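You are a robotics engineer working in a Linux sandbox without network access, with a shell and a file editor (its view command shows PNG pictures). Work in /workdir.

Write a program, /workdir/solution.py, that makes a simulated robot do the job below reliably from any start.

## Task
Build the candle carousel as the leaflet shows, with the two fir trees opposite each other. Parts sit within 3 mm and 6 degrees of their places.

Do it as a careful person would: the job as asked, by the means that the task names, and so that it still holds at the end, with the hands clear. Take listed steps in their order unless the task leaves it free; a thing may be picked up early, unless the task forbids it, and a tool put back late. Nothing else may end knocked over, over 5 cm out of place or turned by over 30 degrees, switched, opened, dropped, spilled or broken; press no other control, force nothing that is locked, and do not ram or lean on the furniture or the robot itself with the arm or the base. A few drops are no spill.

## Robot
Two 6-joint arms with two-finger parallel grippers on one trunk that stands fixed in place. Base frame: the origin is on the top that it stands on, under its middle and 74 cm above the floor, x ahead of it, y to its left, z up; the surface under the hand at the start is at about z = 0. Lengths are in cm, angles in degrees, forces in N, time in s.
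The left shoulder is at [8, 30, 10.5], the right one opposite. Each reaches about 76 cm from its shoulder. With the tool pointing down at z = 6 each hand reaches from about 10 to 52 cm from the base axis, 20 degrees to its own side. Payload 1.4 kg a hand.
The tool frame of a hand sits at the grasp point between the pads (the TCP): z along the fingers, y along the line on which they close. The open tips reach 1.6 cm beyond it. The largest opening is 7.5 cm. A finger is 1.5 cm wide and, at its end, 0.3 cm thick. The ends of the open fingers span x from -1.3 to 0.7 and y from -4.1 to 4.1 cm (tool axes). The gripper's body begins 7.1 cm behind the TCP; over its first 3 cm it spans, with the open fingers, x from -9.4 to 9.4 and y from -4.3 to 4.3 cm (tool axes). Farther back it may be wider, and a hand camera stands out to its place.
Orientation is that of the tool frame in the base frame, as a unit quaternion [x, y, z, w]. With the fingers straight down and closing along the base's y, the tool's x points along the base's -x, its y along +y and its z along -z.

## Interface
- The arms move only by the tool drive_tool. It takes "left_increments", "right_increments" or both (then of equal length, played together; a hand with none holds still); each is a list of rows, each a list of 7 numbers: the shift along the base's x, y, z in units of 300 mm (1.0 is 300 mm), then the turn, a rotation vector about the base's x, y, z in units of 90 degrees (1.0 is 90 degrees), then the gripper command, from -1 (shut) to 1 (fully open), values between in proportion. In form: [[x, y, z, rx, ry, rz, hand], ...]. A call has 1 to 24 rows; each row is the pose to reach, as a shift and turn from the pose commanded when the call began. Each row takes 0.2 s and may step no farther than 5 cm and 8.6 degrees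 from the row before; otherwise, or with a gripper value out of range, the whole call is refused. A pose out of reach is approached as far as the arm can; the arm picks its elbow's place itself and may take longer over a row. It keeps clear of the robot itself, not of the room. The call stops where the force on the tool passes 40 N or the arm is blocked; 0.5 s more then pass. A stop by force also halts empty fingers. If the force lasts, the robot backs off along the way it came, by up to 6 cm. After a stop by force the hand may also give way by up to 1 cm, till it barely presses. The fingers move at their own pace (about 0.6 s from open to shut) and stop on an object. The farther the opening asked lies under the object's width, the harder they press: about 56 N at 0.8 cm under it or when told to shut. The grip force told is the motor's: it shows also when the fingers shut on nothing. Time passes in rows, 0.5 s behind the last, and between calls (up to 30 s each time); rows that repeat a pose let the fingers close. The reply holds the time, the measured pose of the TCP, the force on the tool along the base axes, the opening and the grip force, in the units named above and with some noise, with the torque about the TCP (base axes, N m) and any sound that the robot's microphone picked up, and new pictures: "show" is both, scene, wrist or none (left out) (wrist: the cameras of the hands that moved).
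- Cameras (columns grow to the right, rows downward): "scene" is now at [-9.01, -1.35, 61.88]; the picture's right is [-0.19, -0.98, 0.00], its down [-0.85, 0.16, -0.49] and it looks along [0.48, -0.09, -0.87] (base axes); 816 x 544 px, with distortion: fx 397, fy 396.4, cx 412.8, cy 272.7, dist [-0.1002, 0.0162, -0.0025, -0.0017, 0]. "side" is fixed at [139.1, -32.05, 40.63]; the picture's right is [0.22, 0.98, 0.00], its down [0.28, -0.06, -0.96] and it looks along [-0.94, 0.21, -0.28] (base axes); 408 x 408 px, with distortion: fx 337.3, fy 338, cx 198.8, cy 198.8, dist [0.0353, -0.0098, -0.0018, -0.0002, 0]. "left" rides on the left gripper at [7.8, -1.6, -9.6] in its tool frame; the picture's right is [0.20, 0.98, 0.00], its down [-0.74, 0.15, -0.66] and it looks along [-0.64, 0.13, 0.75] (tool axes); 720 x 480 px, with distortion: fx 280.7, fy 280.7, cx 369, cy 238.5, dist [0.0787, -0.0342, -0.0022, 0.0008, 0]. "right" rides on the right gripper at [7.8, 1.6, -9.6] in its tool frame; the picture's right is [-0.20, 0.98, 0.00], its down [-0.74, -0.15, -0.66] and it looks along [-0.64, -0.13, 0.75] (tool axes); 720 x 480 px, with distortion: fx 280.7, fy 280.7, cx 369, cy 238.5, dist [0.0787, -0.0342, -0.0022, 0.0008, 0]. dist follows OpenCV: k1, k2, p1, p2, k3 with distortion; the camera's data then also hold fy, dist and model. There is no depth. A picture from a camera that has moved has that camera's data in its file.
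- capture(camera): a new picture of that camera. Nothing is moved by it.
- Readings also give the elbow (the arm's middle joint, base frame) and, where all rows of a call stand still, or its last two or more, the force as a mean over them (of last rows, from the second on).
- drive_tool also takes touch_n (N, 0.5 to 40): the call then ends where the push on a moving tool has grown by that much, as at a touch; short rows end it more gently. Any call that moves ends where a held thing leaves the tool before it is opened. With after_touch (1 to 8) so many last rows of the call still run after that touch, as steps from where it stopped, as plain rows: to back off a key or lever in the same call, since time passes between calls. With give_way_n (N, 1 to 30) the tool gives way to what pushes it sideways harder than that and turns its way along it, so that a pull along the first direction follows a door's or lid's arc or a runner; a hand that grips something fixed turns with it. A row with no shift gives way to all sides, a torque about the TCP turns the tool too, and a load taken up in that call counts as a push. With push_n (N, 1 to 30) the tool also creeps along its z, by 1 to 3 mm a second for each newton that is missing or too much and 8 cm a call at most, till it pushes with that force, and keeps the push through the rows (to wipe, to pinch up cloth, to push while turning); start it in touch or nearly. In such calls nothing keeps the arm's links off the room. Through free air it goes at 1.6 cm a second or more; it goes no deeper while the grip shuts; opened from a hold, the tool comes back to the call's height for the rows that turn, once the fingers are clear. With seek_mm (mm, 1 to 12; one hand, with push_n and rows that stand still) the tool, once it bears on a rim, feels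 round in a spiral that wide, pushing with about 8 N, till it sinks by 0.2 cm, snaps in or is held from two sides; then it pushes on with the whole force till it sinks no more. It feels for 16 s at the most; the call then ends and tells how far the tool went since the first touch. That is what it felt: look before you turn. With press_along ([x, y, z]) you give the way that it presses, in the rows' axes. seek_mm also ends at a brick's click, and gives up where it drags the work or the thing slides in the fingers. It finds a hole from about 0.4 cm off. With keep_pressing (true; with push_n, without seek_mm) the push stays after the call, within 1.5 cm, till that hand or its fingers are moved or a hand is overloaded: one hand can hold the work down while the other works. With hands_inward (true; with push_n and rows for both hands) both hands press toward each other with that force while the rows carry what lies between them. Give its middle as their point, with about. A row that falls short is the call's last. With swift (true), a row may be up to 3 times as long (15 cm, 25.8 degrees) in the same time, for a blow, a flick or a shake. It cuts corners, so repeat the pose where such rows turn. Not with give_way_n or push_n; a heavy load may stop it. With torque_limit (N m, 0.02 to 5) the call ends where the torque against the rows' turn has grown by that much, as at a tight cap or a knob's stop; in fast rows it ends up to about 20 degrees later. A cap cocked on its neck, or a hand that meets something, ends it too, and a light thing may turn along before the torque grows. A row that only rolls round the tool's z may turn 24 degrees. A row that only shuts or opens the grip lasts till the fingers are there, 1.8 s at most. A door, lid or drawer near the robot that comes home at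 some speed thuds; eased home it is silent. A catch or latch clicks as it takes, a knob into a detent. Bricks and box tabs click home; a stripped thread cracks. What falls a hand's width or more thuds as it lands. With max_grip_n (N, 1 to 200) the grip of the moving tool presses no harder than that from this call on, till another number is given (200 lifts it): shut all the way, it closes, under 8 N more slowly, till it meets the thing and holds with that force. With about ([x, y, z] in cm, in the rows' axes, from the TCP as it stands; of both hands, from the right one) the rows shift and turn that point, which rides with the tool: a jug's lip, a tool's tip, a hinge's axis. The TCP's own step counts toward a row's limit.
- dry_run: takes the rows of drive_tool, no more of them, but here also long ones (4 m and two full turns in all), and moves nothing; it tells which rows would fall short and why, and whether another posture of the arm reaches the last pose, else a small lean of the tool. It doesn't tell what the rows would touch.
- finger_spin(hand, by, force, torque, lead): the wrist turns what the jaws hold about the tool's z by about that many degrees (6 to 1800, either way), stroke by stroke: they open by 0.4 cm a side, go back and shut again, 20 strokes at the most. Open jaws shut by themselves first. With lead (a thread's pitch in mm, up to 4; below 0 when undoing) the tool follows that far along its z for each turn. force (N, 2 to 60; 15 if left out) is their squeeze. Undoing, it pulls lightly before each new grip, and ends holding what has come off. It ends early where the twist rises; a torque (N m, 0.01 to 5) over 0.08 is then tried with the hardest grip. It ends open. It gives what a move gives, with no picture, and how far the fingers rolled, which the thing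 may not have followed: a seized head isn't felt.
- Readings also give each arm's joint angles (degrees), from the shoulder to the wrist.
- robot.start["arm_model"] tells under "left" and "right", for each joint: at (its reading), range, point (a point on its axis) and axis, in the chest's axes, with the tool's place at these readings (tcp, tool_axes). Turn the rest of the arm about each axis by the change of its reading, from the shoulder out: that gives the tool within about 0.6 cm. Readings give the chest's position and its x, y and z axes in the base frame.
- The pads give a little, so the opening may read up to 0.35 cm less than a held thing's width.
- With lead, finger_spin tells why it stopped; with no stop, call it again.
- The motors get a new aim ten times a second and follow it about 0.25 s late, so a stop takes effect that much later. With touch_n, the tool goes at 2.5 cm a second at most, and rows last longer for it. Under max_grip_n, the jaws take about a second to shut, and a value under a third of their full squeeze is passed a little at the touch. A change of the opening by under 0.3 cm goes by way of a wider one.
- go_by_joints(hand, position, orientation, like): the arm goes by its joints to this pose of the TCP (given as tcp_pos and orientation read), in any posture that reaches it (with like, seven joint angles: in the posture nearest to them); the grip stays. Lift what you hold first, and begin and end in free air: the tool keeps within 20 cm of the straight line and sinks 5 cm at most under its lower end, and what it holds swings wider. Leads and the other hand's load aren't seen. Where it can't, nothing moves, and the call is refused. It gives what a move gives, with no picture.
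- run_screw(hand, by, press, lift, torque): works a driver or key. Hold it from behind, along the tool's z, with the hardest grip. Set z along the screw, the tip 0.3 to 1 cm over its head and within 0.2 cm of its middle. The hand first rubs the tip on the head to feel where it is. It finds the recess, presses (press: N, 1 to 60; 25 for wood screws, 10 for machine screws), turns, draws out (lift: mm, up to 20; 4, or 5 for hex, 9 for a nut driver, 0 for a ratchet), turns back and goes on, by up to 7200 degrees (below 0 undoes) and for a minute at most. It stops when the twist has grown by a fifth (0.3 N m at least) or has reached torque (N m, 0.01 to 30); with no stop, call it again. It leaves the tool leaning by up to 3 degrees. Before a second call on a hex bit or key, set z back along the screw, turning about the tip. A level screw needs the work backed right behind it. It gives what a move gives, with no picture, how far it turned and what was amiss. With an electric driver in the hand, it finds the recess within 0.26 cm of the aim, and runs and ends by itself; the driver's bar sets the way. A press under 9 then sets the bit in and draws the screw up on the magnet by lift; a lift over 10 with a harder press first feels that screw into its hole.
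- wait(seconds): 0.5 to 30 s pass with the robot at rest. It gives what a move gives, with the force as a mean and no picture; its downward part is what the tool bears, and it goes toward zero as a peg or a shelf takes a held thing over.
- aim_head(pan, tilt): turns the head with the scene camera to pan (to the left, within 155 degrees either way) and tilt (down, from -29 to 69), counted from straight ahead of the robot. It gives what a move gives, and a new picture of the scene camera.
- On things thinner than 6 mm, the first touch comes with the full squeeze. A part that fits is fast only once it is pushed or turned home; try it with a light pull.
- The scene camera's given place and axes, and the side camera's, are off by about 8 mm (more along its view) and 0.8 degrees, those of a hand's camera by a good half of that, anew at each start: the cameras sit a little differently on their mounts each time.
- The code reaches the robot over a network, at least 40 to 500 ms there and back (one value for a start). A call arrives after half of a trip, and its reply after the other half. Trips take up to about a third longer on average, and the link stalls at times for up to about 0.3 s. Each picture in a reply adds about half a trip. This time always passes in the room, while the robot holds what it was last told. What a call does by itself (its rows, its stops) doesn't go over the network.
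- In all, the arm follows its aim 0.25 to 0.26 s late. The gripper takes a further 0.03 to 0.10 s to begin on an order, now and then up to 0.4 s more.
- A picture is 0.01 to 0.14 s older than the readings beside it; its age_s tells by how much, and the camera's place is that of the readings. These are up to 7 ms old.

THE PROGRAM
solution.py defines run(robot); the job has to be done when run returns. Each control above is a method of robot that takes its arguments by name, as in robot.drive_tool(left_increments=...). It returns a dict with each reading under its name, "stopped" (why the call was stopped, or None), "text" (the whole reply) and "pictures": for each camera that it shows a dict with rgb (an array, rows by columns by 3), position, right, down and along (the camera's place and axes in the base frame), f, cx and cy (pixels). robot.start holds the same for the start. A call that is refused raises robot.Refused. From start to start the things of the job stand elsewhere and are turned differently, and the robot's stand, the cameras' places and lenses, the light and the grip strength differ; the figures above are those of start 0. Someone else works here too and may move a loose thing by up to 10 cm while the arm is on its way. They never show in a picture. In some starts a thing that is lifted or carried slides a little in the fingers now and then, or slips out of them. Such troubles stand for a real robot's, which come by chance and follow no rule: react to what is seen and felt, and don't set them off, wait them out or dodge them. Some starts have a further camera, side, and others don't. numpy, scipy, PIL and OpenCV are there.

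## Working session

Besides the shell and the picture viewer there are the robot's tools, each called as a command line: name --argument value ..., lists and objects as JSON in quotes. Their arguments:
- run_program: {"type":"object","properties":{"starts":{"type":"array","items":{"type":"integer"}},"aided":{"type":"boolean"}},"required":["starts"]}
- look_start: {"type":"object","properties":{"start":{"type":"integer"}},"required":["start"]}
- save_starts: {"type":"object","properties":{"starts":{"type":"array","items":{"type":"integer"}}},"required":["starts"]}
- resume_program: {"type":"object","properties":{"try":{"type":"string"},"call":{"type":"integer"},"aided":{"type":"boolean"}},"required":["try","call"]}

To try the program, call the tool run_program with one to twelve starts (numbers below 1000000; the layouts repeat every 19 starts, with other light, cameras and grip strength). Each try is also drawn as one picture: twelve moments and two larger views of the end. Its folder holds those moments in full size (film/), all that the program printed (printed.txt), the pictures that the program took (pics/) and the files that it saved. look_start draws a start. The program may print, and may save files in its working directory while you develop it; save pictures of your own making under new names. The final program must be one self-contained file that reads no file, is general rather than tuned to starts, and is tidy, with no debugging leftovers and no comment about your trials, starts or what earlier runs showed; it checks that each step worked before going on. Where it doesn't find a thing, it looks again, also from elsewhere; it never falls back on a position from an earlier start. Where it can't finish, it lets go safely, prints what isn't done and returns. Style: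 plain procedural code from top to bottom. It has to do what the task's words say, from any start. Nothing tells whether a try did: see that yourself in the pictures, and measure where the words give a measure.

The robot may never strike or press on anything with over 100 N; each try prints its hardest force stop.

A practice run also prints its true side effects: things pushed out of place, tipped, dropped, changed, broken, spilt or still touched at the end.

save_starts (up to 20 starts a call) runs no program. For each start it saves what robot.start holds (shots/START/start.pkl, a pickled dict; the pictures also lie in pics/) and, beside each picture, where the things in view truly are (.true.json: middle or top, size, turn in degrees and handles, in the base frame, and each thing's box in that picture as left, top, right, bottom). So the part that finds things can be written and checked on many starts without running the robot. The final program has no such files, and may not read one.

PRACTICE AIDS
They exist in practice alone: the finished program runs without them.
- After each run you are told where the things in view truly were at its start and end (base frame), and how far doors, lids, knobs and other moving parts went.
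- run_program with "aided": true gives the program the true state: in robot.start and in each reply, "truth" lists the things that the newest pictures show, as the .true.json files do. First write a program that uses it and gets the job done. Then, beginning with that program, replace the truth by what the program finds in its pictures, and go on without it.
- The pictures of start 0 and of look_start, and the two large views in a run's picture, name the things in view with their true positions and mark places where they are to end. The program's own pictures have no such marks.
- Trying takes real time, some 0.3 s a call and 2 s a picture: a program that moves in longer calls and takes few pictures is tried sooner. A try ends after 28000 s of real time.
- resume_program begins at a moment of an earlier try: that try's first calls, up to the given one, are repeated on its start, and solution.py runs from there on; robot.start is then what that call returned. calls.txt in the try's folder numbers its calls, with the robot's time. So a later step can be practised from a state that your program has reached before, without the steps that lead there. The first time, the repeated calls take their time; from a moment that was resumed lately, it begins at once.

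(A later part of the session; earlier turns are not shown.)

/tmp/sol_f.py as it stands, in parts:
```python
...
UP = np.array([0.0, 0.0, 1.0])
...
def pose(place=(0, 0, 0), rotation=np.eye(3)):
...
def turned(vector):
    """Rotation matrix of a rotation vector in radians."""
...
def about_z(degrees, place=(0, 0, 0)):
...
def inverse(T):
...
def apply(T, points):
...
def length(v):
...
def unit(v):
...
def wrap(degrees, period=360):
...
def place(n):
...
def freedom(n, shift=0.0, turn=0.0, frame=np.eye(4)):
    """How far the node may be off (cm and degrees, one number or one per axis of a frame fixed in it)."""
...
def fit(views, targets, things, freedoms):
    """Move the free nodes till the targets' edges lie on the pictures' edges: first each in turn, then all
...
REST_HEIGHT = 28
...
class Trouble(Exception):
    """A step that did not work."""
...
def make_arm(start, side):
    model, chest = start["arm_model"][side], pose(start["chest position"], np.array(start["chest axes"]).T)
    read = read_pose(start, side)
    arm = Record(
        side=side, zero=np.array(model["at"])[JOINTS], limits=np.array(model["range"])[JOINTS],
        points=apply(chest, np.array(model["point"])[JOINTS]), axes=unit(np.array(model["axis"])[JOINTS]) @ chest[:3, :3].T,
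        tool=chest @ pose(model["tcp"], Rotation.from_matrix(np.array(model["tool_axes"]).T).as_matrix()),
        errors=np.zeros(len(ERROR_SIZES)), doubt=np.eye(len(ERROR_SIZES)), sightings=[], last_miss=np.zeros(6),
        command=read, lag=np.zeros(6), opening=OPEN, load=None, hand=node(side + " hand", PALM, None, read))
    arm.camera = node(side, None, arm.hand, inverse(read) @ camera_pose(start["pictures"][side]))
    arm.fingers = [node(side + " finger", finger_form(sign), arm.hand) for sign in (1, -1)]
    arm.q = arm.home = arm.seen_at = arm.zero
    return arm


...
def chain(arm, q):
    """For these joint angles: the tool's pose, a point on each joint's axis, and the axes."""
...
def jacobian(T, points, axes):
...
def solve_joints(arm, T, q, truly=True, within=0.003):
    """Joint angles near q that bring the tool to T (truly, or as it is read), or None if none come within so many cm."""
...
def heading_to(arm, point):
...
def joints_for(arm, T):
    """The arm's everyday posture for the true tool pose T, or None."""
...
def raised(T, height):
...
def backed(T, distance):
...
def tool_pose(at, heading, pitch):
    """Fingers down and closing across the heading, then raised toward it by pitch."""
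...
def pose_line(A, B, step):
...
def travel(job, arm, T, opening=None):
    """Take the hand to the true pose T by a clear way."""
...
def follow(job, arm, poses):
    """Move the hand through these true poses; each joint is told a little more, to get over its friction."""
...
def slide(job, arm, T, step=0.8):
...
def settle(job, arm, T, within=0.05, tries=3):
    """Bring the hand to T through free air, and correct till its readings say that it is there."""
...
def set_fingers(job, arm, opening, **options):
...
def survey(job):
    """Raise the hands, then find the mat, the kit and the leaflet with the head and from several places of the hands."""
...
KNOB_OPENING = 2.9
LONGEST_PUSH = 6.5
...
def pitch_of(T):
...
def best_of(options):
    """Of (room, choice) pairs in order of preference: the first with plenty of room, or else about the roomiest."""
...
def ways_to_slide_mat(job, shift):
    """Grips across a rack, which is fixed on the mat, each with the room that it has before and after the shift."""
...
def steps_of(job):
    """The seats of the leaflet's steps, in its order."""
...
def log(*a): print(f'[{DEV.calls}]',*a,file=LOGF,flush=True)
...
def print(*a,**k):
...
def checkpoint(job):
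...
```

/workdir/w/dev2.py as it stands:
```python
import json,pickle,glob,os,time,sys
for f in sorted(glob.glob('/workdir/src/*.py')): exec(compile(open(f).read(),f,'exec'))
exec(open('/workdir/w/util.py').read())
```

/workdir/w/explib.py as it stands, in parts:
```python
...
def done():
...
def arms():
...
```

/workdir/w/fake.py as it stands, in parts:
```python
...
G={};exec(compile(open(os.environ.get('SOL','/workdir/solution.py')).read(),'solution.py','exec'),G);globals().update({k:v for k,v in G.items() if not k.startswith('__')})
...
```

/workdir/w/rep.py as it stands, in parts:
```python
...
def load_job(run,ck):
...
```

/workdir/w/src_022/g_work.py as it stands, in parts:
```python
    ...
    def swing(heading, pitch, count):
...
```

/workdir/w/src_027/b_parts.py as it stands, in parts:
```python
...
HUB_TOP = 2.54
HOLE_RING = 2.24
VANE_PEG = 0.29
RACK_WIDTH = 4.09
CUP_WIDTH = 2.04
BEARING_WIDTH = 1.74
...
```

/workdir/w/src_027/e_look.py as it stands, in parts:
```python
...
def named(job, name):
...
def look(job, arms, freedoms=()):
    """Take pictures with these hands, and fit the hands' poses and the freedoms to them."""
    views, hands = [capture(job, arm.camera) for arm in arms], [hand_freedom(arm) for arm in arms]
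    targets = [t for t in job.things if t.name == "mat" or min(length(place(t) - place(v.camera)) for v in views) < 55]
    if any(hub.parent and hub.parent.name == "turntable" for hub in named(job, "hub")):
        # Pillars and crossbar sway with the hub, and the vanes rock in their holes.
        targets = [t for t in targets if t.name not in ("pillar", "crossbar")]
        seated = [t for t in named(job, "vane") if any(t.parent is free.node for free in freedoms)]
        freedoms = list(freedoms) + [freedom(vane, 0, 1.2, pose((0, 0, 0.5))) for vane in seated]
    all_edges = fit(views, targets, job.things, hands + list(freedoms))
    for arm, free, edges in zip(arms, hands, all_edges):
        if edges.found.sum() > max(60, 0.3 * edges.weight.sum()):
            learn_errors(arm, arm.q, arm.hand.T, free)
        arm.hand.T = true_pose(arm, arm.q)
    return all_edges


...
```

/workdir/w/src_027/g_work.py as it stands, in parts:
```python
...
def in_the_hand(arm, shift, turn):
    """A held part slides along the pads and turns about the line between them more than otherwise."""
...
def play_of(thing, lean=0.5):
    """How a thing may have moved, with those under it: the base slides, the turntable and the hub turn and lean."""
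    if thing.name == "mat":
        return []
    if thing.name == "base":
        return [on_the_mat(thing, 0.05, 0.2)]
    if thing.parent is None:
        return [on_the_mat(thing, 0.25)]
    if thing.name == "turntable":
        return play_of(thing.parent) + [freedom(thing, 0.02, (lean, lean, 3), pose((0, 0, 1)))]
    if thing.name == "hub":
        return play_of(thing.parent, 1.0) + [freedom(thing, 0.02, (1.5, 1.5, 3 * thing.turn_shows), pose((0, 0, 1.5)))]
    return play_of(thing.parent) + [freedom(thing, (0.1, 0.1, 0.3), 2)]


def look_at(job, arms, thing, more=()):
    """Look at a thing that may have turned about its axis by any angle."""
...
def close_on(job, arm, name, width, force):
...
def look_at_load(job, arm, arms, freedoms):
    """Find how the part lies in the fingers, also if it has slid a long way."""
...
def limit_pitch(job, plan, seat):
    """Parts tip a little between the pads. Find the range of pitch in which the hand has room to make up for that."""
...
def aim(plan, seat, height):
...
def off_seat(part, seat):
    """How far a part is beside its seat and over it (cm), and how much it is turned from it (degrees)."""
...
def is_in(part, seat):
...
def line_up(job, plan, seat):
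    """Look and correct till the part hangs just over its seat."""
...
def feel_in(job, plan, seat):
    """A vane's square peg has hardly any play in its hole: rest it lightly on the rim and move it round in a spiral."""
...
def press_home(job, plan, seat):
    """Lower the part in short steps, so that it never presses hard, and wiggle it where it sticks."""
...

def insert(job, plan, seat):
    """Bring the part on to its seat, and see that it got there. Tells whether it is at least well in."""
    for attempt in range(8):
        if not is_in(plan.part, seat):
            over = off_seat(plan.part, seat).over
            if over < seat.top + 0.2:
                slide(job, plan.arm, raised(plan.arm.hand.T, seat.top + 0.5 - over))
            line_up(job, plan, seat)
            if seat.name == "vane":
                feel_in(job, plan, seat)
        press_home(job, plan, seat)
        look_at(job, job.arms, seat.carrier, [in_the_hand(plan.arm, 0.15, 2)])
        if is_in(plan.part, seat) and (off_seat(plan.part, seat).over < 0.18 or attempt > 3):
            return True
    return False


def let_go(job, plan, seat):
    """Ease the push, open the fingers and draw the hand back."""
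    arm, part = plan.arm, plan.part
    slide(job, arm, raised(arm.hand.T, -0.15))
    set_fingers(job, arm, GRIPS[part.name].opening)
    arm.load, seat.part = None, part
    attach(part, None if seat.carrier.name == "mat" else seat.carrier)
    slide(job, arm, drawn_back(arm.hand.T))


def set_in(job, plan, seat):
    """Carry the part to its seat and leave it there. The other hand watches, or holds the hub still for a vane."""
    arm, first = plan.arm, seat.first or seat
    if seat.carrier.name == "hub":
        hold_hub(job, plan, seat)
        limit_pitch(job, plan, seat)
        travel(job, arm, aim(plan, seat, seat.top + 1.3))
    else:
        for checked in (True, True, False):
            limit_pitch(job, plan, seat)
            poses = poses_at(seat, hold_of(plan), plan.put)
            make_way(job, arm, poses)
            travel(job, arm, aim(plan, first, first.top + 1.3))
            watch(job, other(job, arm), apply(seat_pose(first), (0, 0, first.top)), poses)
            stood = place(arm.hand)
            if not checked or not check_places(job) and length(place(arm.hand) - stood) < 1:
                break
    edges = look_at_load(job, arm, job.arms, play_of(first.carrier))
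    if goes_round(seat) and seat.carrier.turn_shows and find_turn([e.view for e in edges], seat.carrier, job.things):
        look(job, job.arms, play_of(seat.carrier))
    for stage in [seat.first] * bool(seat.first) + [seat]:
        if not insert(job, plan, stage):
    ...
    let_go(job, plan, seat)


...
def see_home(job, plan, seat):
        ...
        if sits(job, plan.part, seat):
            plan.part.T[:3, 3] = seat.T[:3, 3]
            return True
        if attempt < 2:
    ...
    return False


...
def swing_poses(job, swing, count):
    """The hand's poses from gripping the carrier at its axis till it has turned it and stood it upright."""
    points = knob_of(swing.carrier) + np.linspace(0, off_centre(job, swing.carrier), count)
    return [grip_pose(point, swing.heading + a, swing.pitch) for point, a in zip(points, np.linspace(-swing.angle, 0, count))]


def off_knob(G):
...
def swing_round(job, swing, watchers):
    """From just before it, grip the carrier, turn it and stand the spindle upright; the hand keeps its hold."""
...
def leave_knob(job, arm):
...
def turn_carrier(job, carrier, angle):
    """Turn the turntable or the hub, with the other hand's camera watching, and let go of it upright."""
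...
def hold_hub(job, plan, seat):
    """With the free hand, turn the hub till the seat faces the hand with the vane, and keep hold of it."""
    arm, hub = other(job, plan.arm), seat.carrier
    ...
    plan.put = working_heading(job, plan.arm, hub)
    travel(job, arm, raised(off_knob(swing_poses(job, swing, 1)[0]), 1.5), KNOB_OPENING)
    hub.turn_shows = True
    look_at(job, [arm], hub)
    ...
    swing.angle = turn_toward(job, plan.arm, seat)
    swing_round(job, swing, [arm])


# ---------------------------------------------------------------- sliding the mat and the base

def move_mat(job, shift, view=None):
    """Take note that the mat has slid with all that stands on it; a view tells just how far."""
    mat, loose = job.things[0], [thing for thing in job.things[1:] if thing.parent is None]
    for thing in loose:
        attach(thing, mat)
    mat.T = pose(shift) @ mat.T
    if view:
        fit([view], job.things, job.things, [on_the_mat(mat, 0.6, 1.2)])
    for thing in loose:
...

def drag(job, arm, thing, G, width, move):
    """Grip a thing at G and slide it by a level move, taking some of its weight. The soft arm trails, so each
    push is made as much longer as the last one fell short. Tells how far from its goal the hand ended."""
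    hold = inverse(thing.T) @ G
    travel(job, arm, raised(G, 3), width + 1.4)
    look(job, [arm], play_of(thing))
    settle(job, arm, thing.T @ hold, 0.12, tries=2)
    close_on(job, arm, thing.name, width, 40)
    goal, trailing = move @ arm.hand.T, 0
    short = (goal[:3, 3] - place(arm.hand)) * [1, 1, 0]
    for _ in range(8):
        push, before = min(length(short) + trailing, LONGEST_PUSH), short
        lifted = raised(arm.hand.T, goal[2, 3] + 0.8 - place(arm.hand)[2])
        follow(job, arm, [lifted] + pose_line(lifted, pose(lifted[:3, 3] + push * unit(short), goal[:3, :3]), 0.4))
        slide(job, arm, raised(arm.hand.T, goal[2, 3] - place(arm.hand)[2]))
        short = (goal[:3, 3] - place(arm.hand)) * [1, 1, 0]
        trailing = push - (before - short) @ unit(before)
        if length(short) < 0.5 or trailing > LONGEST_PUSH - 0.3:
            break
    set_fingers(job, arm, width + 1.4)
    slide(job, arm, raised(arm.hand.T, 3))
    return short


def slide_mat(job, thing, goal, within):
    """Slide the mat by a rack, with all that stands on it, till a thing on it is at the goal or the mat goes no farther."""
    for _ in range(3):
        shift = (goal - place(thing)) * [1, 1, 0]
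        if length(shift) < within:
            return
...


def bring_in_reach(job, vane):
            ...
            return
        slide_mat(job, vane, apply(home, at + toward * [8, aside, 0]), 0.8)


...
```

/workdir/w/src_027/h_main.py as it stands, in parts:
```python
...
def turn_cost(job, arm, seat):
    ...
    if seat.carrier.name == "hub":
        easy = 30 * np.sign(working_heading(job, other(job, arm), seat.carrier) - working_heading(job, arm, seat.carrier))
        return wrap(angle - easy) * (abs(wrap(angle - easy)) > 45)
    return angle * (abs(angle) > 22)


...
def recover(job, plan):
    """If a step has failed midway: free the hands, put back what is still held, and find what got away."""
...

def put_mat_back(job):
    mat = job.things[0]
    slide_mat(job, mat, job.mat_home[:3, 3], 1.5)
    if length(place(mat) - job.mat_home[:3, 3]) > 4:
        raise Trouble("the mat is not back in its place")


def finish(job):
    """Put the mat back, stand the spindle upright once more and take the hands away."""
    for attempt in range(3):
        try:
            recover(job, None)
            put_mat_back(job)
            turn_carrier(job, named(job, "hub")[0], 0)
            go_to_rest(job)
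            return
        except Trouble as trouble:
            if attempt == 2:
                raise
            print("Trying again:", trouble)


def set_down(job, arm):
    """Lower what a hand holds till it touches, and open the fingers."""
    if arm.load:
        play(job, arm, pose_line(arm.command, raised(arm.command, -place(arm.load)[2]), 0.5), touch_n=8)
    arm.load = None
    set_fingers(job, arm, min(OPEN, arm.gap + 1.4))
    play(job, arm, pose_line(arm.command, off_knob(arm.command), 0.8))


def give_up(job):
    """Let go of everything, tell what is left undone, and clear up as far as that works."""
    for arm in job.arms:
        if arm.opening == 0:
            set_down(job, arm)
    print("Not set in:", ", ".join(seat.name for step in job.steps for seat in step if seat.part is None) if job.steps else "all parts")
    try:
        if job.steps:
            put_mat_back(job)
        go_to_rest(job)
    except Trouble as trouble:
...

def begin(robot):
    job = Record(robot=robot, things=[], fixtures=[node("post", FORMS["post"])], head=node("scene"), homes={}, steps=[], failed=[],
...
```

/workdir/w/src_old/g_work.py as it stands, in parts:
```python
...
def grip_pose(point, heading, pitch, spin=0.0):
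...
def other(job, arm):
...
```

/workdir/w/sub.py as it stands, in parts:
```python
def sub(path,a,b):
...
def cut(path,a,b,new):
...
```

```bash
cd /workdir; export OMP_NUM_THREADS=1; cat > /tmp/e1.py <<'E'
exec(open('/workdir/w/sub.py').read())
# vanes rock only within one look
sub('src/e_look.py','''    if any(hub.parent and hub.parent.name == "turntable" for hub in named(job, "hub")):
        # Pillars and crossbar sway with the hub, and the vanes rock in their holes.
        targets = [t for t in targets if t.name not in ("pillar", "crossbar")]
        seated = [t for t in named(job, "vane") if any(t.parent is free.node for free in freedoms)]
        freedoms = list(freedoms) + [freedom(vane, 0, 1.2, pose((0, 0, 0.5))) for vane in seated]
    all_edges = fit(views, targets, job.things, hands + list(freedoms))
''','''    if any(hub.parent and hub.parent.name == "turntable" for hub in named(job, "hub")):
        # Pillars and crossbar sway with the hub.
        targets = [t for t in targets if t.name not in ("pillar", "crossbar")]
    # Vanes rock in their holes, so each may lie a little differently at each look.
    movers = [free.node for free in freedoms]
    rocking = {vane: vane.T for vane in named(job, "vane") if vane.parent in movers and vane not in movers}
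    all_edges = fit(views, targets, job.things, hands + list(freedoms) + [freedom(vane, 0.07, 1.5, pose((0, 0, 0.5))) for vane in rocking])
    for vane, T in rocking.items():
        vane.T = T
''')
sub('src/g_work.py','''        return play_of(thing.parent, 1.0) + [freedom(thing, 0.02, (1.5, 1.5, 3 * thing.turn_shows), pose((0, 0, 1.5)))]''','''        return play_of(thing.parent, 1.5) + [freedom(thing, 0.02, (2, 2, 3 * thing.turn_shows), pose((0, 0, 1.5)))]''')
sub('src/g_work.py','''            plan.part.T[:3, 3] = seat.T[:3, 3]
''','''            plan.part.T = seat.T @ DROOP if seat.name == "vane" else pose(seat.T[:3, 3], plan.part.T[:3, :3])
''')
sub('src/b_parts.py','HOLE_RING = 2.24\n','''HOLE_RING = 2.24
# A seated vane tips over the hub's edge by the play of its peg.
DROOP = pose((-0.055, 0, 0.055), turned([0, np.radians(3.5), 0]))
''')
# shallower grip on the knob
sub('src/g_work.py','''    return [grip_pose(point, swing.heading + a, swing.pitch) for point, a in zip(points, np.linspace(-swing.angle, 0, count))]''','''    angles = np.linspace(-swing.angle, 0, count)
    return [backed(grip_pose(point, swing.heading + angle, swing.pitch), 0.15) for point, angle in zip(points, angles)]''')
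sub('src/h_main.py','''        easy = 30 * np.sign(''','''        easy = 38 * np.sign(''')
sub('src/h_main.py','''(abs(wrap(angle - easy)) > 45)''','''(abs(wrap(angle - easy)) > 35)''')
sub('src/g_work.py','''    travel(job, arm, raised(off_knob(swing_poses(job, swing, 1)[0]), 1.5), KNOB_OPENING)
''','''    stand_offs = [raised(off_knob(swing_poses(job, swing, 1)[0]), up) for up in (1.5, 0.5, -0.5)]
    travel(job, arm, next((T for T in stand_offs if joints_for(arm, T) is not None), stand_offs[-1]), KNOB_OPENING)
''')
# insert / set_in
cut('src/g_work.py','def insert(job, plan, seat):','def let_go(','''def insert(job, plan, seat):
    """Bring the part on to its seat, and see that it got there. Tells whether it is at least well in."""
    for attempt in range(8):
        if not is_in(plan.part, seat):
            over = off_seat(plan.part, seat).over
            if over < seat.top + 0.2:
                slide(job, plan.arm, raised(plan.arm.hand.T, seat.top + 0.5 - over))
            if seat.carrier.name == "hub" and attempt in (2, 4, 6):
                hold_hub_anew(job, plan, seat)
            line_up(job, plan, seat)
            if seat.name == "vane":
                feel_in(job, plan, seat)
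        press_home(job, plan, seat)
        look_at(job, job.arms, seat.carrier, [in_the_hand(plan.arm, 0.15, 2)])
        if is_in(plan.part, seat) and (off_seat(plan.part, seat).over < 0.18 or attempt > 3):
            return True
    return False


''')
sub('src/g_work.py','''        hold_hub(job, plan, seat)
        limit_pitch(job, plan, seat)
        travel(job, arm, aim(plan, seat, seat.top + 1.3))
    else:''','''        hold_hub(job, plan, seat)
    else:''')
sub('src/g_work.py','''    """With the free hand, turn the hub till the seat faces the hand with the vane, and keep hold of it."""''','''    """With the free hand, turn the hub till the seat faces the other and keep hold of it; then bring the vane over the seat."""''')
sub('src/g_work.py','''    swing_round(job, swing, [arm])

''','''    swing_round(job, swing, [arm])
    limit_pitch(job, plan, seat)
    travel(job, plan.arm, aim(plan, seat, seat.top + 1.3))


def hold_hub_anew(job, plan, seat):
    """Fingers that hold the knob too deeply are in the vane's way: draw the vane back and take a new hold."""
    slide(job, plan.arm, backed(raised(plan.arm.hand.T, 1), 4))
    leave_knob(job, other(job, plan.arm))
    hold_hub(job, plan, seat)
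    look_at_load(job, plan.arm, job.arms, play_of(seat.carrier))

''')
# drag
cut('src/g_work.py','def drag(job','def slide_mat(','''def drag(job, arm, thing, G, width, move):
    """Grip a thing at G and slide it by a level move, taking some of its weight. The soft arm trails, so each push
    is made as much longer as the last one fell short. Pushing forward, the wrist yields more and bears down on the
    thing, unless it is raised. Tells how far from its goal the hand ended."""
    hold = inverse(thing.T) @ G
    travel(job, arm, raised(G, 3), width + 1.4)
    look(job, [arm], play_of(thing))
    settle(job, arm, thing.T @ hold, 0.12, tries=2)
    close_on(job, arm, thing.name, width, 40)
    goal, trailing = move @ arm.hand.T, 0
    short = (goal[:3, 3] - place(arm.hand)) * [1, 1, 0]
    for _ in range(8):
        way, start = unit(short), pose((*place(arm.hand)[:2], goal[2, 3] + 0.8), goal[:3, :3])
        forward = max(0, way @ unit(G[:3, 2] * [1, 1, 0]))
        longest, rise = LONGEST_PUSH + 3.5 * forward, 0.8 * forward * np.clip(trailing - 1.5, 0, 4.7)
        push, before = min(length(short) + trailing, longest), short
        taut, end = (pose(distance * way + rise * UP) @ start for distance in (min(trailing, push), push))
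        follow(job, arm, pose_line(arm.hand.T, start, 0.8) + pose_line(start, taut, 0.8) + pose_line(taut, end, 0.4))
        slide(job, arm, raised(arm.hand.T, goal[2, 3] - place(arm.hand)[2]))
        short = (goal[:3, 3] - place(arm.hand)) * [1, 1, 0]
        trailing = max(0, push - (before - short) @ way)
        if length(short) < 0.6 or trailing > longest - 0.3:
            break
    set_fingers(job, arm, width + 1.4)
    slide(job, arm, raised(arm.hand.T, 3))
    return short


''')
sub('src/g_work.py','at + toward * [8, aside, 0]), 0.8)','at + toward * [8, aside, 0]), 1.3 if aside < 1 else 0.7)')
cut('src/h_main.py','def put_mat_back(job):','def set_down(','''def put_mat_back(job):
    mat = job.things[0]
    slide_mat(job, mat, job.mat_home[:3, 3], 2)
    if length(place(mat) - job.mat_home[:3, 3]) > 4:
        raise Trouble("the mat is not back in its place")


def stand_spindle_upright(job):
    turn_carrier(job, named(job, "hub")[0], 0)


def clear_up(job, chores):
    """Do the last chores, each with several tries. Tells whether all were done."""
    undone = []
    for chore in chores:
        for attempt in range(3):
            try:
                recover(job, None)
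                chore(job)
                break
            except Trouble as trouble:
                print("Trying again:" if attempt < 2 else "Not done:", trouble)
        else:
            undone.append(chore)
    return not undone


''')
cut('src/h_main.py','def give_up(job):','def begin(','''def give_up(job):
    """Let go of everything, tell what is left undone, and clear up as far as that works."""
    for arm in job.arms:
        if arm.opening == 0:
            set_down(job, arm)
    print("Not set in:", ", ".join(seat.name for step in job.steps for seat in step if seat.part is None) if job.steps else "all parts")
    clear_up(job, [put_mat_back, go_to_rest] if job.steps else [go_to_rest])


''')
sub('src/h_main.py','''        finish(job)
        print("The carousel is built.")
''','''        if clear_up(job, [put_mat_back, stand_spindle_upright, go_to_rest]):
            print("The carousel is built.")
''')
E
python3 /tmp/e1.py; cat w/sub.py; sed -n 186,233p src/e_look.py; cat w/x7.py; cat w/x8.py | head -30
```

```text
def sub(path,a,b):
    path='/workdir/'+path;s=open(path).read(); assert s.count(a)==1,(path,a,s.count(a)); open(path,'w').write(s.replace(a,b))
def cut(path,a,b,new):
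    path='/workdir/'+path;s=open(path).read(); assert s.count(a)==1,(path,a,s.count(a)); i=s.index(a); j=s.index(b,i) if b else len(s); open(path,'w').write(s[:i]+new+s[j:])
    for view, free in zip(shots, hands):
        learn_errors(view.arm, view.q, free.node.T, free)
    take_reading(job, job.reply)


def view_pose(arm, spot, turn, distance, height):
    """The hand's pose whose camera sees the spot just clear of the fingers, from so far and so high."""
    heading = heading_to(arm, spot) + turn
    T = tool_pose((0, 0, 0), heading, 66 - np.degrees(np.arctan2(height, distance)))
    return pose(spot + about_z(heading)[:3, :3] @ [-distance, 0, height] - apply(T, arm.camera.T[:3, 3])) @ T


def note_homes(job):
    """Remember where on the mat each thing stood when it was first seen."""
    for thing in job.things[1:]:
        job.homes.setdefault(thing, inverse(job.things[0].T) @ thing.T)


def survey(job):
    """Raise the hands, then find the mat, the kit and the leaflet with the head and from several places of the hands."""
    for arm in job.arms:
        seen = find_camera(job, arm, job.robot.start)
        arm.rest = tool_pose(place(arm.hand) * [1, 1, 0] + [0, 0, REST_HEIGHT], heading_to(arm, place(arm.hand)), 35)
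        slide(job, arm, arm.rest, step=2)
        if not seen:
            find_camera(job, arm)
    views = [find_mat(job)]
    find_kit(job, views)
    note_homes(job)
    for arm in job.arms:
        turn = heading_to(arm, place(job.things[0])) - heading_to(arm, place(arm.hand))
        views.append(snapshot(job, arm, swung_round(arm, arm.rest, turn), views))
    complete, leaflet = find_kit(job, views), find_leaflet(job, views)
    for arm in job.arms:
        near = [place(t) for t in job.things[1:] if length(place(t) - arm.points[0]) < length(place(t) - other(job, arm).points[0])]
        for spot, turns in ((np.median(near or [place(job.things[0])], axis=0), (0, 20, -20)), (place(job.things[1]), (25, -25, 0))):
            poses = [view_pose(arm, spot, turn, distance, height) for turn in turns for height in (15, 20, 25) for distance in (22, 16)]
            for T in poses:
                if room_at(arm, [T], hand_balls(arm, OPEN), obstacles(job, arm)) > 2.5:
                    views.append(snapshot(job, arm, T, views))
                    break
    if not leaflet:
        find_leaflet(job, views)
    if not (complete or any(find_kit(job, [view]) for view in views[1:])):
        raise Trouble("parts of the kit are not to be seen")
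    draw_map(job, views[0], views[1:])
    job.mat_home = job.things[0].T
    note_homes(job)
@wrap_fn('find_leaflet')
def _(g,job,views):
    r=g(job,views);V=[]
    for v in views:
        u=Record(**{k:getattr(v,k) for k in('camera','hiders','balls','rgb','focal','centre','dist')});V.append(u)
    pickle.dump((job.things,V),open(f'leaf{len(views)}.pkl','wb'));log('LEAFLET',r,[(f.T[:2,3]-job.things[1].T[:2,3]+[41,-9.9],round(bearing(f.T[:,0]))) for f in job.fixtures[1:]]);return r
def run_(robot):
    job=begin(robot);survey(job);job.steps=steps_of(job);checkpoint(job);log('real',time.time()-DEV.t0)
START=int(os.getcwd().split('start')[-1])
@wrap_fn('recover')
def _(g,job,plan):
    DEV.troubles=getattr(DEV,'troubles',0)+1
    if DEV.troubles>2: log('TROUBLE',sys.exc_info()[1]);raise KeyError('enough')
    g(job,plan)
def run_(robot):
    job=begin(robot);survey(job);job.steps=steps_of(job)
    if START in(5,12):
        keep=job.base_home;job.base_home=inverse(job.things[0].T)@pose((4,-4,0) if START==5 else (-2,-5,0))@job.things[0].T@keep@about_z(20 if START==5 else -15)
        bring_base_back(job);log('BASE',place(job.things[1]),bearing(job.things[1].T[:,0]),truth_of('base'));job.base_home=keep
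        go_to_rest(job);bring_base_back(job);log('BASE',place(job.things[1]),bearing(job.things[1].T[:,0]),truth_of('base'))
    job.steps[1:3]=[[],[]]
    for step in job.steps:
        if step and step[0].name=='vane': bring_vanes_near(job)
        while any(s.part is None for s in step): fill_a_seat(job,[s for s in step if s.part is None])
    clear_up(job);log('DONE',truth_of('hub'),truth_of('vane'))
```

```bash
cd /workdir; export OMP_NUM_THREADS=1; cat > /tmp/e2.py <<'E'
exec(open('/workdir/w/sub.py').read())
sub('src/e_look.py','''        arm.rest = tool_pose(place(arm.hand) * [1, 1, 0] + [0, 0, REST_HEIGHT], heading_to(arm, place(arm.hand)), 35)
''','')
sub('src/d_arm.py','''    arm.q = arm.home = arm.seen_at = arm.zero
''','''    arm.q = arm.home = arm.seen_at = arm.zero
    arm.rest = tool_pose((*read[:2, 3], REST_HEIGHT), heading_to(arm, read[:3, 3]), 35)
''')
E
python3 /tmp/e2.py; cat > /tmp/q8.py <<'E'
exec(open('/workdir/w/rep.py').read())
np.set_printoptions(precision=1,suppress=True)
job=load_job('027_start308',531)
print([(round(r,1),G[:3,3],round(pitch_of(about_z(45)@G))) for r,(a,k,G) in ways_to_slide_mat(job,np.array([-5.6,5.6,0]))])
job=load_job('027_start308',612)
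print([(round(r,1),G[:3,3]) for r,(a,k,G) in ways_to_slide_mat(job,np.array([-5.6,5.6,0]))])
E
python3 /tmp/q8.py & (./mk w/xf.py; cp solution.py /tmp/sol_f.py; SOL=/tmp/sol_f.py python3 w/fake.py 1 | tail -3; grep -c SITS /tmp/fake_start1/log.txt; grep 'TROUBLE\|CRASH\|SLID\|PRINT' /tmp/fake_start1/log.txt | cut -c1-200); wait
```

```text
[(np.float64(1.2), array([ 62.1, -30.6,   2.8]), 42), (np.float64(1.3), array([ 62.2, -30.6,   2.8]), 36), (np.float64(0.9), array([ 62.2, -30.7,   2.8]), 30), (np.float64(0.5), array([ 57.2, -25.6,   2.8]), 42), (np.float64(1.0), array([ 57.2, -25.7,   2.8]), 36), (np.float64(1.2), array([ 57.3, -25.7,   2.8]), 30), (np.float64(-0.3), array([ 63.9, -32.3,   2.8]), 42), (np.float64(-0.5), array([ 63.9, -32.4,   2.8]), 36), (-9.0, array([ 64. , -32.5,   2.8]), 30), (np.float64(-0.6), array([ 55.4, -23.8,   2.8]), 42), (np.float64(-0.5), array([ 55.5, -23.9,   2.8]), 36), (np.float64(-0.6), array([ 55.5, -23.9,   2.8]), 30)]
[(np.float64(1.3), array([ 62.1, -30.6,   2.8])), (np.float64(1.3), array([ 62.2, -30.6,   2.8])), (np.float64(1.0), array([ 62.2, -30.7,   2.8])), (np.float64(0.5), array([ 57.2, -25.6,   2.8])), (np.float64(1.0), array([ 57.2, -25.7,   2.8])), (np.float64(1.2), array([ 57.3, -25.7,   2.8])), (np.float64(-0.3), array([ 63.9, -32.3,   2.8])), (np.float64(-0.5), array([ 63.9, -32.4,   2.8])), (-9.0, array([ 64. , -32.5,   2.8])), (np.float64(-0.6), array([ 55.4, -23.8,   2.8])), (np.float64(-0.4), array([ 55.5, -23.9,   2.8])), (np.float64(-0.2), array([ 55.5, -23.9,   2.8]))]
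CRASH NameError("name 'finish' is not defined")
calls 362 rows 2527 pics 1 cpu 81
19
[273] SLIDE vane [ 65.47 -32.82   1.1 ] [ 59.46 -27.52   1.1 ] 
[285] SLID [ 59.46 -27.52   1.1 ] [37.09 -2.45  0.7 ] 135.0 [34.99 -4.6   0.7 ]  
[363] CRASH NameError("name 'finish' is not defined") [('run', 2347), ('run_', 2397)]
[363] TROUBLE CRASH NameError("name 'finish' is not defined") ['run', 'run_']
[363] PRINT calls 362 rows 2527 pics 1 cpu 81 []
```

```bash
cd /workdir; export OMP_NUM_THREADS=1; sed -i 's/finish(job)/clear_up(job,[put_mat_back,stand_spindle_upright,go_to_rest])/' w/xf.py; cat > w/x11.py <<'E'
def run_(robot):
    job=begin(robot);survey(job);job.steps=steps_of(job)
    vane=sorted(named(job,'vane'),key=lambda v:place(v)[1])[0]
    home,at=job.mat_home,apply(inverse(job.things[0].T),place(vane));toward=np.sign(apply(inverse(home),(0,0,0))-at)
    slide_mat(job,vane,apply(home,at+toward*[8,.5,0]),1.3);checkpoint(job)
    log(clear_up(job,[put_mat_back,go_to_rest]))
E
./mk w/x11.py
```

```text
(no output)
```

run_program --starts '[203,1]' --aided true

```text
start 203: the program ran to its end; ended at 294 s after 112 calls; force stops 0; side effects: none; picture: runs/028_start203/film.png
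truly, at the start (base frame, cm): carousel base middle [41.0, -9.9, 2.8], turned 135.0 degrees; carousel turntable middle [23.3, -2.8, 9.3], turned 135.0 degrees; wooden fir tree middle [35.4, 7.1, 3.5], turned 135.0 degrees; wooden snowman middle [27.6, 14.8, 3.4], turned 135.0 degrees; wooden fir tree middle [31.5, 11.0, 3.5], turned 135.0 degrees; wooden toadstool middle [23.7, 18.7, 2.8], turned 135.0 degrees; red candle middle [40.7, 12.4, 4.2], turned 135.0 degrees; red candle middle [36.8, 16.3, 4.2], turned 135.0 degrees; red candle middle [32.9, 20.2, 4.2], turned 135.0 degrees; red candle middle [29.0, 24.0, 4.2], turned 135.0 degrees; carousel pillar middle [15.6, 2.8, 7.9], turned 135.0 degrees; carousel pillar middle [11.3, 7.1, 7.9], turned 135.0 degrees; carousel crossbar middle [24.4, 8.8, 1.3], turned 135.0 degrees; carousel hub middle [59.0, -7.4, 3.2], turned 135.0 degrees; carousel vane middle [72.5, -25.8, 2.5], turned -135.0 degrees; carousel vane middle [67.5, -20.9, 2.5], turned -135.0 degrees
truly, at the end (base frame, cm): carousel base middle [39.4, -8.8, 2.8], turned 133.0 degrees; carousel turntable middle [21.9, -1.2, 9.3], turned 133.0 degrees; wooden fir tree middle [34.1, 8.3, 3.5], turned 134.0 degrees; wooden snowman middle [26.5, 16.3, 3.4], turned 134.0 degrees; wooden fir tree middle [30.3, 12.3, 3.5], turned 134.0 degrees; wooden toadstool middle [22.7, 20.3, 2.8], turned 134.0 degrees; red candle middle [39.6, 13.5, 4.2], turned 134.0 degrees; red candle middle [35.8, 17.5, 4.2], turned 134.0 degrees; red candle middle [32.0, 21.5, 4.2], turned 133.0 degrees; red candle middle [28.2, 25.5, 4.2], turned 133.0 degrees; carousel pillar middle [14.3, 4.7, 7.9], turned 133.0 degrees; carousel pillar middle [10.2, 9.0, 7.9], turned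 133.0 degrees; carousel crossbar middle [23.2, 10.3, 1.3], turned 133.0 degrees; carousel hub middle [57.5, -6.8, 3.2], turned 134.0 degrees; carousel vane middle [70.2, -25.4, 2.4], turned -140.0 degrees; carousel vane middle [65.4, -20.3, 2.4], turned -140.0 degrees
Trying again: out of the right arm's reach
Trying again: out of the right arm's reach
Not done: the right arm was stopped: stopped in row 21 (right hand): the held thing left the tool; the commanded pose is now the measured one

start 1: the program ran to its end; ended at 225 s after 88 calls; force stops 0; side effects: none; picture: runs/028_start1/film.png
truly, at the start (base frame, cm): carousel base middle [41.0, -9.9, 2.8], turned 135.0 degrees; carousel turntable middle [23.3, -2.8, 9.3], turned 135.0 degrees; wooden fir tree middle [35.4, 7.1, 3.5], turned 135.0 degrees; wooden snowman middle [27.6, 14.8, 3.4], turned 135.0 degrees; wooden fir tree middle [31.5, 11.0, 3.5], turned 135.0 degrees; wooden toadstool middle [23.7, 18.7, 2.8], turned 135.0 degrees; red candle middle [40.7, 12.4, 4.2], turned 135.0 degrees; red candle middle [36.8, 16.3, 4.2], turned 135.0 degrees; red candle middle [32.9, 20.2, 4.2], turned 135.0 degrees; red candle middle [29.0, 24.0, 4.2], turned 135.0 degrees; carousel pillar middle [15.6, 2.8, 7.9], turned 135.0 degrees; carousel pillar middle [11.3, 7.1, 7.9], turned 135.0 degrees; carousel crossbar middle [24.4, 8.8, 1.3], turned 135.0 degrees; carousel hub middle [59.0, -7.4, 3.2], turned 135.0 degrees; carousel vane middle [72.5, -25.8, 2.5], turned -135.0 degrees; carousel vane middle [67.5, -20.9, 2.5], turned -135.0 degrees
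truly, at the end (base frame, cm): carousel base middle [38.4, -7.2, 2.8], turned 133.0 degrees; carousel turntable middle [21.2, 0.2, 9.2], turned 133.0 degrees; wooden fir tree middle [33.2, 9.8, 3.5], turned 133.0 degrees; wooden snowman middle [25.7, 17.8, 3.4], turned 133.0 degrees; wooden fir tree middle [29.4, 13.8, 3.5], turned 133.0 degrees; wooden toadstool middle [21.9, 21.8, 2.8], turned 133.0 degrees; red candle middle [38.7, 15.1, 4.2], turned 134.0 degrees; red candle middle [34.9, 19.2, 4.2], turned 133.0 degrees; red candle middle [31.1, 23.2, 4.2], turned 133.0 degrees; red candle middle [27.4, 27.2, 4.2], turned 133.0 degrees; carousel pillar middle [13.3, 6.3, 7.9], turned 133.0 degrees; carousel pillar middle [9.2, 10.7, 7.9], turned 133.0 degrees; carousel crossbar middle [22.3, 11.8, 1.3], turned 134.0 degrees; carousel hub middle [56.5, -5.4, 3.2], turned 133.0 degrees; carousel vane middle [69.2, -23.8, 2.4], turned -140.0 degrees; carousel vane middle [64.4, -18.7, 2.4], turned -140.0 degrees
Trying again: out of the right arm's reach
Trying again: out of the right arm's reach
Not done: the right arm was stopped: stopped in row 4 (right hand): the held thing left the tool; the commanded pose is now the measured one
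```

```bash
cd /workdir; for d in runs/028_*; do echo $d; grep -h 'DRAG\|follow drag\|SLID\|TROUBLE\|CRASH\|STOPPED' $d/log.txt | cut -c1-150; done
```

```text
runs/028_start1
[22] SLIDE vane [ 64.65 -32.44   1.12] [ 58.65 -27.13   1.12] <[41.0, -9.9, 2.8] 135 t0 [0.7, 4.8]>
[25] DRAG rack right [ 59.75 -27.53   0.7 ] <[41.0, -9.9, 2.8] 135 t0 [0.7, 4.8]>
[30] follow drag [ 1.86 -3.19 -0.71 -3.06 -2.8  -2.  ] [13.2, -9.1, -5.6]
[32] follow drag [ 1.54 -3.59 -0.72 -3.56 -2.16 -2.9 ] [9.3, -9.0, -7.0]
[34] follow drag [ 1.03 -4.52 -0.72 -5.18 -1.19 -4.06] [-0.4, -14.6, -5.6]
[36] follow drag [-0.54 -5.65 -0.65 -7.33  2.18 -4.95] [-1.9, -13.6, -4.3]
[38] follow drag [-0.64 -6.07 -0.49 -8.13  2.46 -5.35] [-2.2, -13.8, -4.0]
[41] DRAGGED short [ 0.17  0.95 -0.  ] <[36.2, -5.3, 2.8] 132 t0 [0.7, 4.8]>
[44] DRAG rack right [ 53.99 -23.82   0.7 ] <[36.2, -5.3, 2.8] 132 t0 [0.7, 4.8]>
[49] follow drag [ 0.04 -1.74 -0.69 -1.6   0.9  -0.25] [-1.2, -5.8, -2.2]
[51] follow drag [ 0.05 -3.28 -0.73 -3.45  1.41 -1.12] [-4.1, -10.9, -3.4]
[53] follow drag [-0.02 -4.64 -0.69 -6.29  1.66 -2.29] [-1.8, -11.0, -3.5]
[55] follow drag [-0.25 -5.81 -0.55 -7.99  2.55 -3.53] [-9.2, -15.7, -5.2]
[57] follow drag [-0.75 -6.01 -0.32 -8.95  3.35 -3.92] [-4.8, -13.5, -2.8]
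[60] DRAGGED short [ 0.22  1.08 -0.  ] <[36.2, -5.3, 2.8] 132 t0 [0.7, 4.8]>
[61] SLID [ 58.67 -29.01   1.12] [37.68 -2.86  0.7 ] 132.1 [35.48 -4.93  0.7 ] <[36.2, -5.3, 2.8] 132 t0 [0.7, 4.8]> <[54.5, -3.9, 3.2] 132 t0 [0.7, 5
[61] SLIDE mat [37.68 -2.86  0.7 ] [42.37 -7.37  0.7 ] <[36.2, -5.3, 2.8] 132 t0 [0.7, 4.8]>
[63] DRAG rack right [ 54.03 -23.89   0.7 ] <[36.2, -5.3, 2.8] 132 t0 [0.7, 4.8]>
[68] follow drag [-4.3   4.06 -0.68  6.79  8.67  1.16] [-18.4, 7.5, 4.3]
[70] follow drag [-6.27  6.2  -4.03 10.91 16.06  2.7 ] [2.9, 14.5, 1.9]
[72] follow drag [-6.21  6.54 -4.21 11.32 16.59  3.26] [-21.3, 10.1, -4.0]
[74] follow drag [-4.76  5.97 -4.15 10.61 13.33  4.55] [-2.2, 8.3, -2.2]
[76] follow drag [-4.87  7.91 -4.11 11.54 13.46  4.03] [-13.1, 13.8, -0.8]
[77] TROUBLE Trying again: out of the right arm's reach ['<lambda>', 'drag', '<lambda>', 'follow']
[78] TROUBLE Trying again: out of the right arm's reach ['recover', 'slide', '<lambda>', 'follow']
[78] SLIDE mat [37.68 -2.86  0.7 ] [42.37 -7.37  0.7 ] <[38.4, -7.2, 2.8] 133 t0 [0.7, 4.8]>
[80] DRAG rack right [ 54.04 -23.87   0.7 ] <[38.4, -7.2, 2.8] 133 t0 [0.7, 4.8]>
[85] STOPPED drive_tool stopped in row 4 (right hand): the held thing left the tool; the commanded pose is now the measured one ['stopped in row 4 (ri
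[85] TROUBLE Not done: the right arm was stopped: stopped in row 4 (right hand): the held thing left the tool; the commanded pose is now the measured 
runs/028_start203
[22] SLIDE vane [ 64.66 -32.62   1.12] [ 58.62 -27.36   1.12] <[41.0, -9.9, 2.8] 135 t0 [0.7, 4.8]>
[25] DRAG rack right [ 59.71 -27.71   0.7 ] <[41.0, -9.9, 2.8] 135 t0 [0.7, 4.8]>
[31] follow drag [ 1.75 -3.11 -0.8  -2.85 -2.77 -1.91] [2.3, -11.2, -5.5]
[33] follow drag [ 1.31 -3.19 -0.79 -3.29 -2.09 -2.95] [9.3, -7.1, -3.4]
[35] follow drag [ 0.96 -4.22 -0.82 -4.77 -1.15 -3.78] [3.2, -11.8, -5.5]
[37] follow drag [ 0.42 -5.27 -0.77 -6.21  0.56 -4.95] [-0.9, -14.4, -5.9]
[39] follow drag [ 0.22 -6.05 -0.77 -7.49  0.95 -5.65] [-9.9, -18.5, -5.2]
[42] DRAGGED short [-0.04  0.82 -0.  ] <[36.3, -5.1, 2.8] 132 t0 [0.7, 4.8]>
[45] DRAG rack right [ 53.97 -23.84   0.7 ] <[36.3, -5.1, 2.8] 132 t0 [0.7, 4.8]>
[50] follow drag [ 0.08 -1.49 -0.75 -0.58  0.73 -0.39] [-4.5, -6.6, -4.1]
[52] follow drag [ 0.18 -2.85 -0.76 -2.62  1.01 -0.99] [-3.3, -9.2, -4.6]
[54] follow drag [ 0.22 -4.05 -0.79 -4.58  1.48 -1.93] [-0.4, -10.7, -2.9]
[56] follow drag [ 0.32 -5.07 -0.8  -6.38  1.21 -2.78] [-12.2, -15.8, -5.6]
[58] follow drag [ 0.06 -5.94 -0.67 -8.    2.   -3.61] [-3.7, -14.8, -3.7]
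[61] DRAGGED short [ 0.02  0.91 -0.  ] <[36.2, -5.0, 2.8] 132 t0 [0.7, 4.8]>
[62] SLID [ 58.71 -28.89   1.12] [37.47 -2.93  0.7 ] 132.6 [35.27 -4.98  0.7 ] <[36.2, -5.0, 2.8] 132 t0 [0.7, 4.8]> <[54.5, -3.5, 3.2] 132 t0 [0.7, 5
[62] SLIDE mat [37.47 -2.93  0.7 ] [42.2  -7.72  0.7 ] <[36.2, -5.0, 2.8] 132 t0 [0.7, 4.8]>
[64] DRAG rack right [ 54.02 -23.75   0.7 ] <[36.2, -5.0, 2.8] 132 t0 [0.7, 4.8]>
[69] follow drag [-4.33  4.23 -0.72  6.71  8.94  1.42] [-18.7, 6.6, 5.0]
[71] follow drag [-6.2   6.29 -4.17 10.75 15.91  2.84] [-14.1, 12.6, -2.1]
[73] follow drag [-6.43  6.66 -4.11 11.49 16.57  3.34] [6.9, 11.7, 3.2]
[75] follow drag [-6.57  6.81 -4.18 11.79 17.04  3.08] [-15.4, 11.9, -1.5]
[77] TROUBLE Trying again: out of the right arm's reach ['drag', 'slide', '<lambda>', 'follow']
[77] SLIDE mat [37.47 -2.93  0.7 ] [42.2  -7.72  0.7 ] <[36.7, -5.3, 2.8] 133 t0 [0.7, 4.8]>
[79] DRAG rack right [ 54.02 -23.75   0.7 ] <[36.7, -5.3, 2.8] 133 t0 [0.7, 4.8]>
[85] follow drag [-4.19  4.17 -0.7   6.31  8.73  1.49] [-15.5, 9.8, 3.4]
[87] follow drag [-6.27  6.41 -4.13 11.07 16.39  2.76] [-20.2, 10.6, -2.9]
[89] follow drag [-6.34  6.66 -4.26 11.33 16.65  3.35] [-21.4, 10.8, -4.9]
[91] follow drag [-6.26  6.78 -4.24 11.42 16.47  3.26] [-17.3, 11.2, -2.9]
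[93] follow drag [-6.07  6.86 -4.15 11.34 16.16  3.43] [8.8, 14.8, 2.2]
[95] follow drag [-5.41  6.67 -4.08 10.4  14.66  3.13] [3.7, 12.5, 0.9]
[97] follow drag [-4.17  5.81 -4.13  9.44 11.91  2.76] [-17.7, 9.5, -5.0]
[99] TROUBLE Trying again: out of the right arm's reach ['drag', 'slide', '<lambda>', 'follow']
[99] SLIDE mat [37.47 -2.93  0.7 ] [42.2  -7.72  0.7 ] <[39.1, -8.5, 2.8] 133 t0 [0.7, 4.8]>
[101] DRAG rack right [ 54.   -23.77   0.7 ] <[39.2, -8.5, 2.8] 133 t0 [0.7, 4.8]>
[107] follow drag [-4.22  3.98 -0.59  6.04  8.69  5.16] [-16.1, 5.7, 3.6]
[109] STOPPED drive_tool stopped in row 21 (right hand): the held thing left the tool; the commanded pose is now the measured one ['stopped in row 21 
[109] TROUBLE Not done: the right arm was stopped: stopped in row 21 (right hand): the held thing left the tool; the commanded pose is now the measure
```

```bash
cd /workdir; export OMP_NUM_THREADS=1; cat > /tmp/q9.py <<'E'
exec(open('/workdir/w/rep.py').read())
import re
np.set_printoptions(precision=1,suppress=True,linewidth=150)
job=load_job('028_start203',62);R=job.arms[1]
r,(a,rack,G)=best_of(ways_to_slide_mat(job,np.array([4.7,-4.8,0])));print(r,G[:3,3],pitch_of(about_z(45)@G))
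q0=joints_for(R,G);print(q0)
X=[];Y=[]
for run in('028_start203','028_start1','027_start308'):
  for l in open(f'/workdir/runs/{run}/log.txt'):
    m=re.match(r'\[(\d+)\] follow drag \[(.*)\] \[(.*)\]',l)
    if not m: continue
    tw=np.array(m[2].split(),float);F=np.array(m[3].split(','),float);t=np.r_[tw[:3],np.radians(tw[3:])]
    A=pose(G[:3,3],turned(t[3:])@G[:3,:3]);C=pose(G[:3,3]-t[:3],G[:3,:3])
    R.limits=R.limits*0+[-170,170]
    qa,qc=solve_joints(R,A,q0,within=1),solve_joints(R,C,q0,within=1)
    if qa is None or qc is None: continue
    J=jacobian(*chain(R,qa))*57.3/100
    tau=-J[:3].T@F;X.append(tau);Y.append(qc-qa)
    if run=='028_start203': print(m[1],'dq',qc-qa,'tau',tau,'qa',qa)
X,Y=np.array(X),np.array(Y);print('deg per Nm',np.round((X*Y).sum(0)/(X*X).sum(0),2),np.round((Y*Y).sum(0)/(X*Y).sum(0),2))
E
python3 /tmp/q9.py
```

```text
1.2633256564409823 [ 55.4 -26.6   2.8] 42.0
[ 10.3  38.5  80.1  36.7 122.9  53.8]
31 dq [ 3.1 -1.4 -1.4  6.7 -2.7  3.1] tau [ 5.7 -2.6 -1.7 -0.4 -1.4  0.2] qa [ 11.6  37.9  82.6  33.7 127.3  55.6]
33 dq [ 2.8 -1.5 -0.9  4.7 -3.4  1.7] tau [ 3.9 -1.   1.1  1.4 -0.9 -0.1] qa [ 11.7  39.   80.5  36.3 128.1  56.9]
35 dq [ 3.5 -1.4 -1.2  3.8 -4.7  2.1] tau [ 6.1 -2.6 -1.5 -0.2 -1.4  0.2] qa [ 12.2  40.6  77.9  39.3 129.7  57.9]
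37 dq [ 4.2 -1.6 -0.5  0.9 -5.7  1.7] tau [ 7.2 -3.2 -2.9 -1.2 -1.7  0.4] qa [ 12.6  43.   73.4  44.4 131.2  59.5]
39 dq [ 4.6 -1.5 -0.9  0.5 -6.9  1.7] tau [ 9.  -3.6 -5.3 -3.3 -2.3  0.8] qa [ 13.   44.2  71.6  46.4 132.6  60.5]
50 dq [ 1.7 -0.4 -1.   1.6  0.1  1.6] tau [ 3.2 -2.4 -2.9 -1.5 -0.8  0.3] qa [ 10.5  39.4  78.5  38.5 123.6  54.2]
52 dq [ 2.6 -0.6 -1.3  2.1 -1.5  3. ] tau [ 4.5 -2.6 -2.8 -1.4 -1.1  0.4] qa [ 11.2  40.4  77.2  39.8 125.8  54.7]
54 dq [ 3.4 -1.  -1.   1.7 -3.2  3.7] tau [ 5.4 -1.6 -1.6 -0.7 -1.5  0.3] qa [ 11.8  41.7  75.2  42.  128.1  55.7]
56 dq [ 4.  -1.  -1.7  2.5 -5.   4.2] tau [ 7.6 -3.9 -5.9 -3.7 -1.9  0.8] qa [ 12.4  42.4  74.5  42.7 130.4  56.6]
58 dq [ 4.5 -1.1 -1.4  1.1 -6.4  4.2] tau [ 7.4 -2.3 -3.  -1.7 -1.9  0.5] qa [ 12.9  44.   71.8  45.6 132.1  57.7]
69 dq [ -2.9   1.5  -0.3 -11.8   6.5  -5.1] tau [-3.9  1.  -3.2 -4.   1.1  0.4] qa [  7.4  44.9  65.8  51.8 113.8  52.7]
71 dq [ -3.7  -1.5  -1.1 -14.9  11.   -5.6] tau [-6.8 -2.  -3.7 -3.2  2.3  0.1] qa [  5.6  52.3  50.9  64.7 108.1  50.7]
73 dq [ -3.8  -1.5  -0.8 -15.8  11.7  -5.5] tau [-5.7  2.2  2.8  2.   1.8 -0.6] qa [  5.3  53.   49.5  65.8 107.1  50.1]
75 dq [ -3.9  -1.9  -0.2 -16.6  11.9  -5.9] tau [-6.5 -1.9 -3.8 -3.5  2.2  0.1] qa [  5.2  53.8  47.9  67.1 106.9  50.3]
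85 dq [ -3.    1.3  -0.1 -11.6   6.2  -4.9] tau [-5.4  0.5 -2.8 -3.2  1.7  0.2] qa [  7.6  44.7  66.2  51.3 114.2  52.6]
87 dq [ -3.7  -2.1   0.1 -16.1  11.2  -5.8] tau [-6.  -2.9 -5.3 -4.7  2.1  0.3] qa [  5.5  53.1  49.5  65.9 107.8  50.7]
89 dq [ -3.8  -2.   -0.4 -15.9  11.6  -5.4] tau [-6.1 -4.  -6.2 -5.   2.2  0.4] qa [  5.4  53.1  49.3  66.  107.3  50.1]
91 dq [ -3.9  -2.1  -0.1 -15.9  11.6  -5.7] tau [-6.2 -2.7 -4.7 -4.   2.1  0.2] qa [  5.4  52.9  49.7  65.6 107.2  50.2]
93 dq [ -4.   -2.3   0.4 -15.9  11.5  -5.6] tau [-7.2  1.9  3.   2.5  2.3 -0.7] qa [  5.4  52.4  50.8  64.8 107.3  50. ]
95 dq [ -4.2  -2.6   0.8 -14.6  10.4  -5.8] tau [-6.2  0.8  1.5  1.2  2.  -0.5] qa [  5.8  50.5  54.5  61.7 108.5  50.5]
97 dq [ -3.6  -2.8   0.5 -11.1   9.4  -5.4] tau [-5.3 -3.7 -5.7 -4.2  1.9  0.3] qa [  6.3  47.3  60.7  56.3 110.   51.1]
107 dq [-2.6  3.1 -3.1 -8.2  7.5 -0.6] tau [-3.4  0.5 -3.1 -3.4  1.   0.3] qa [  7.4  43.2  69.   48.  112.9  48.6]
deg per Nm [0.6 0.5 0.2 2.2 4.  2. ] [ 0.6  1.   0.6  5.7  4.5 53.7]
```

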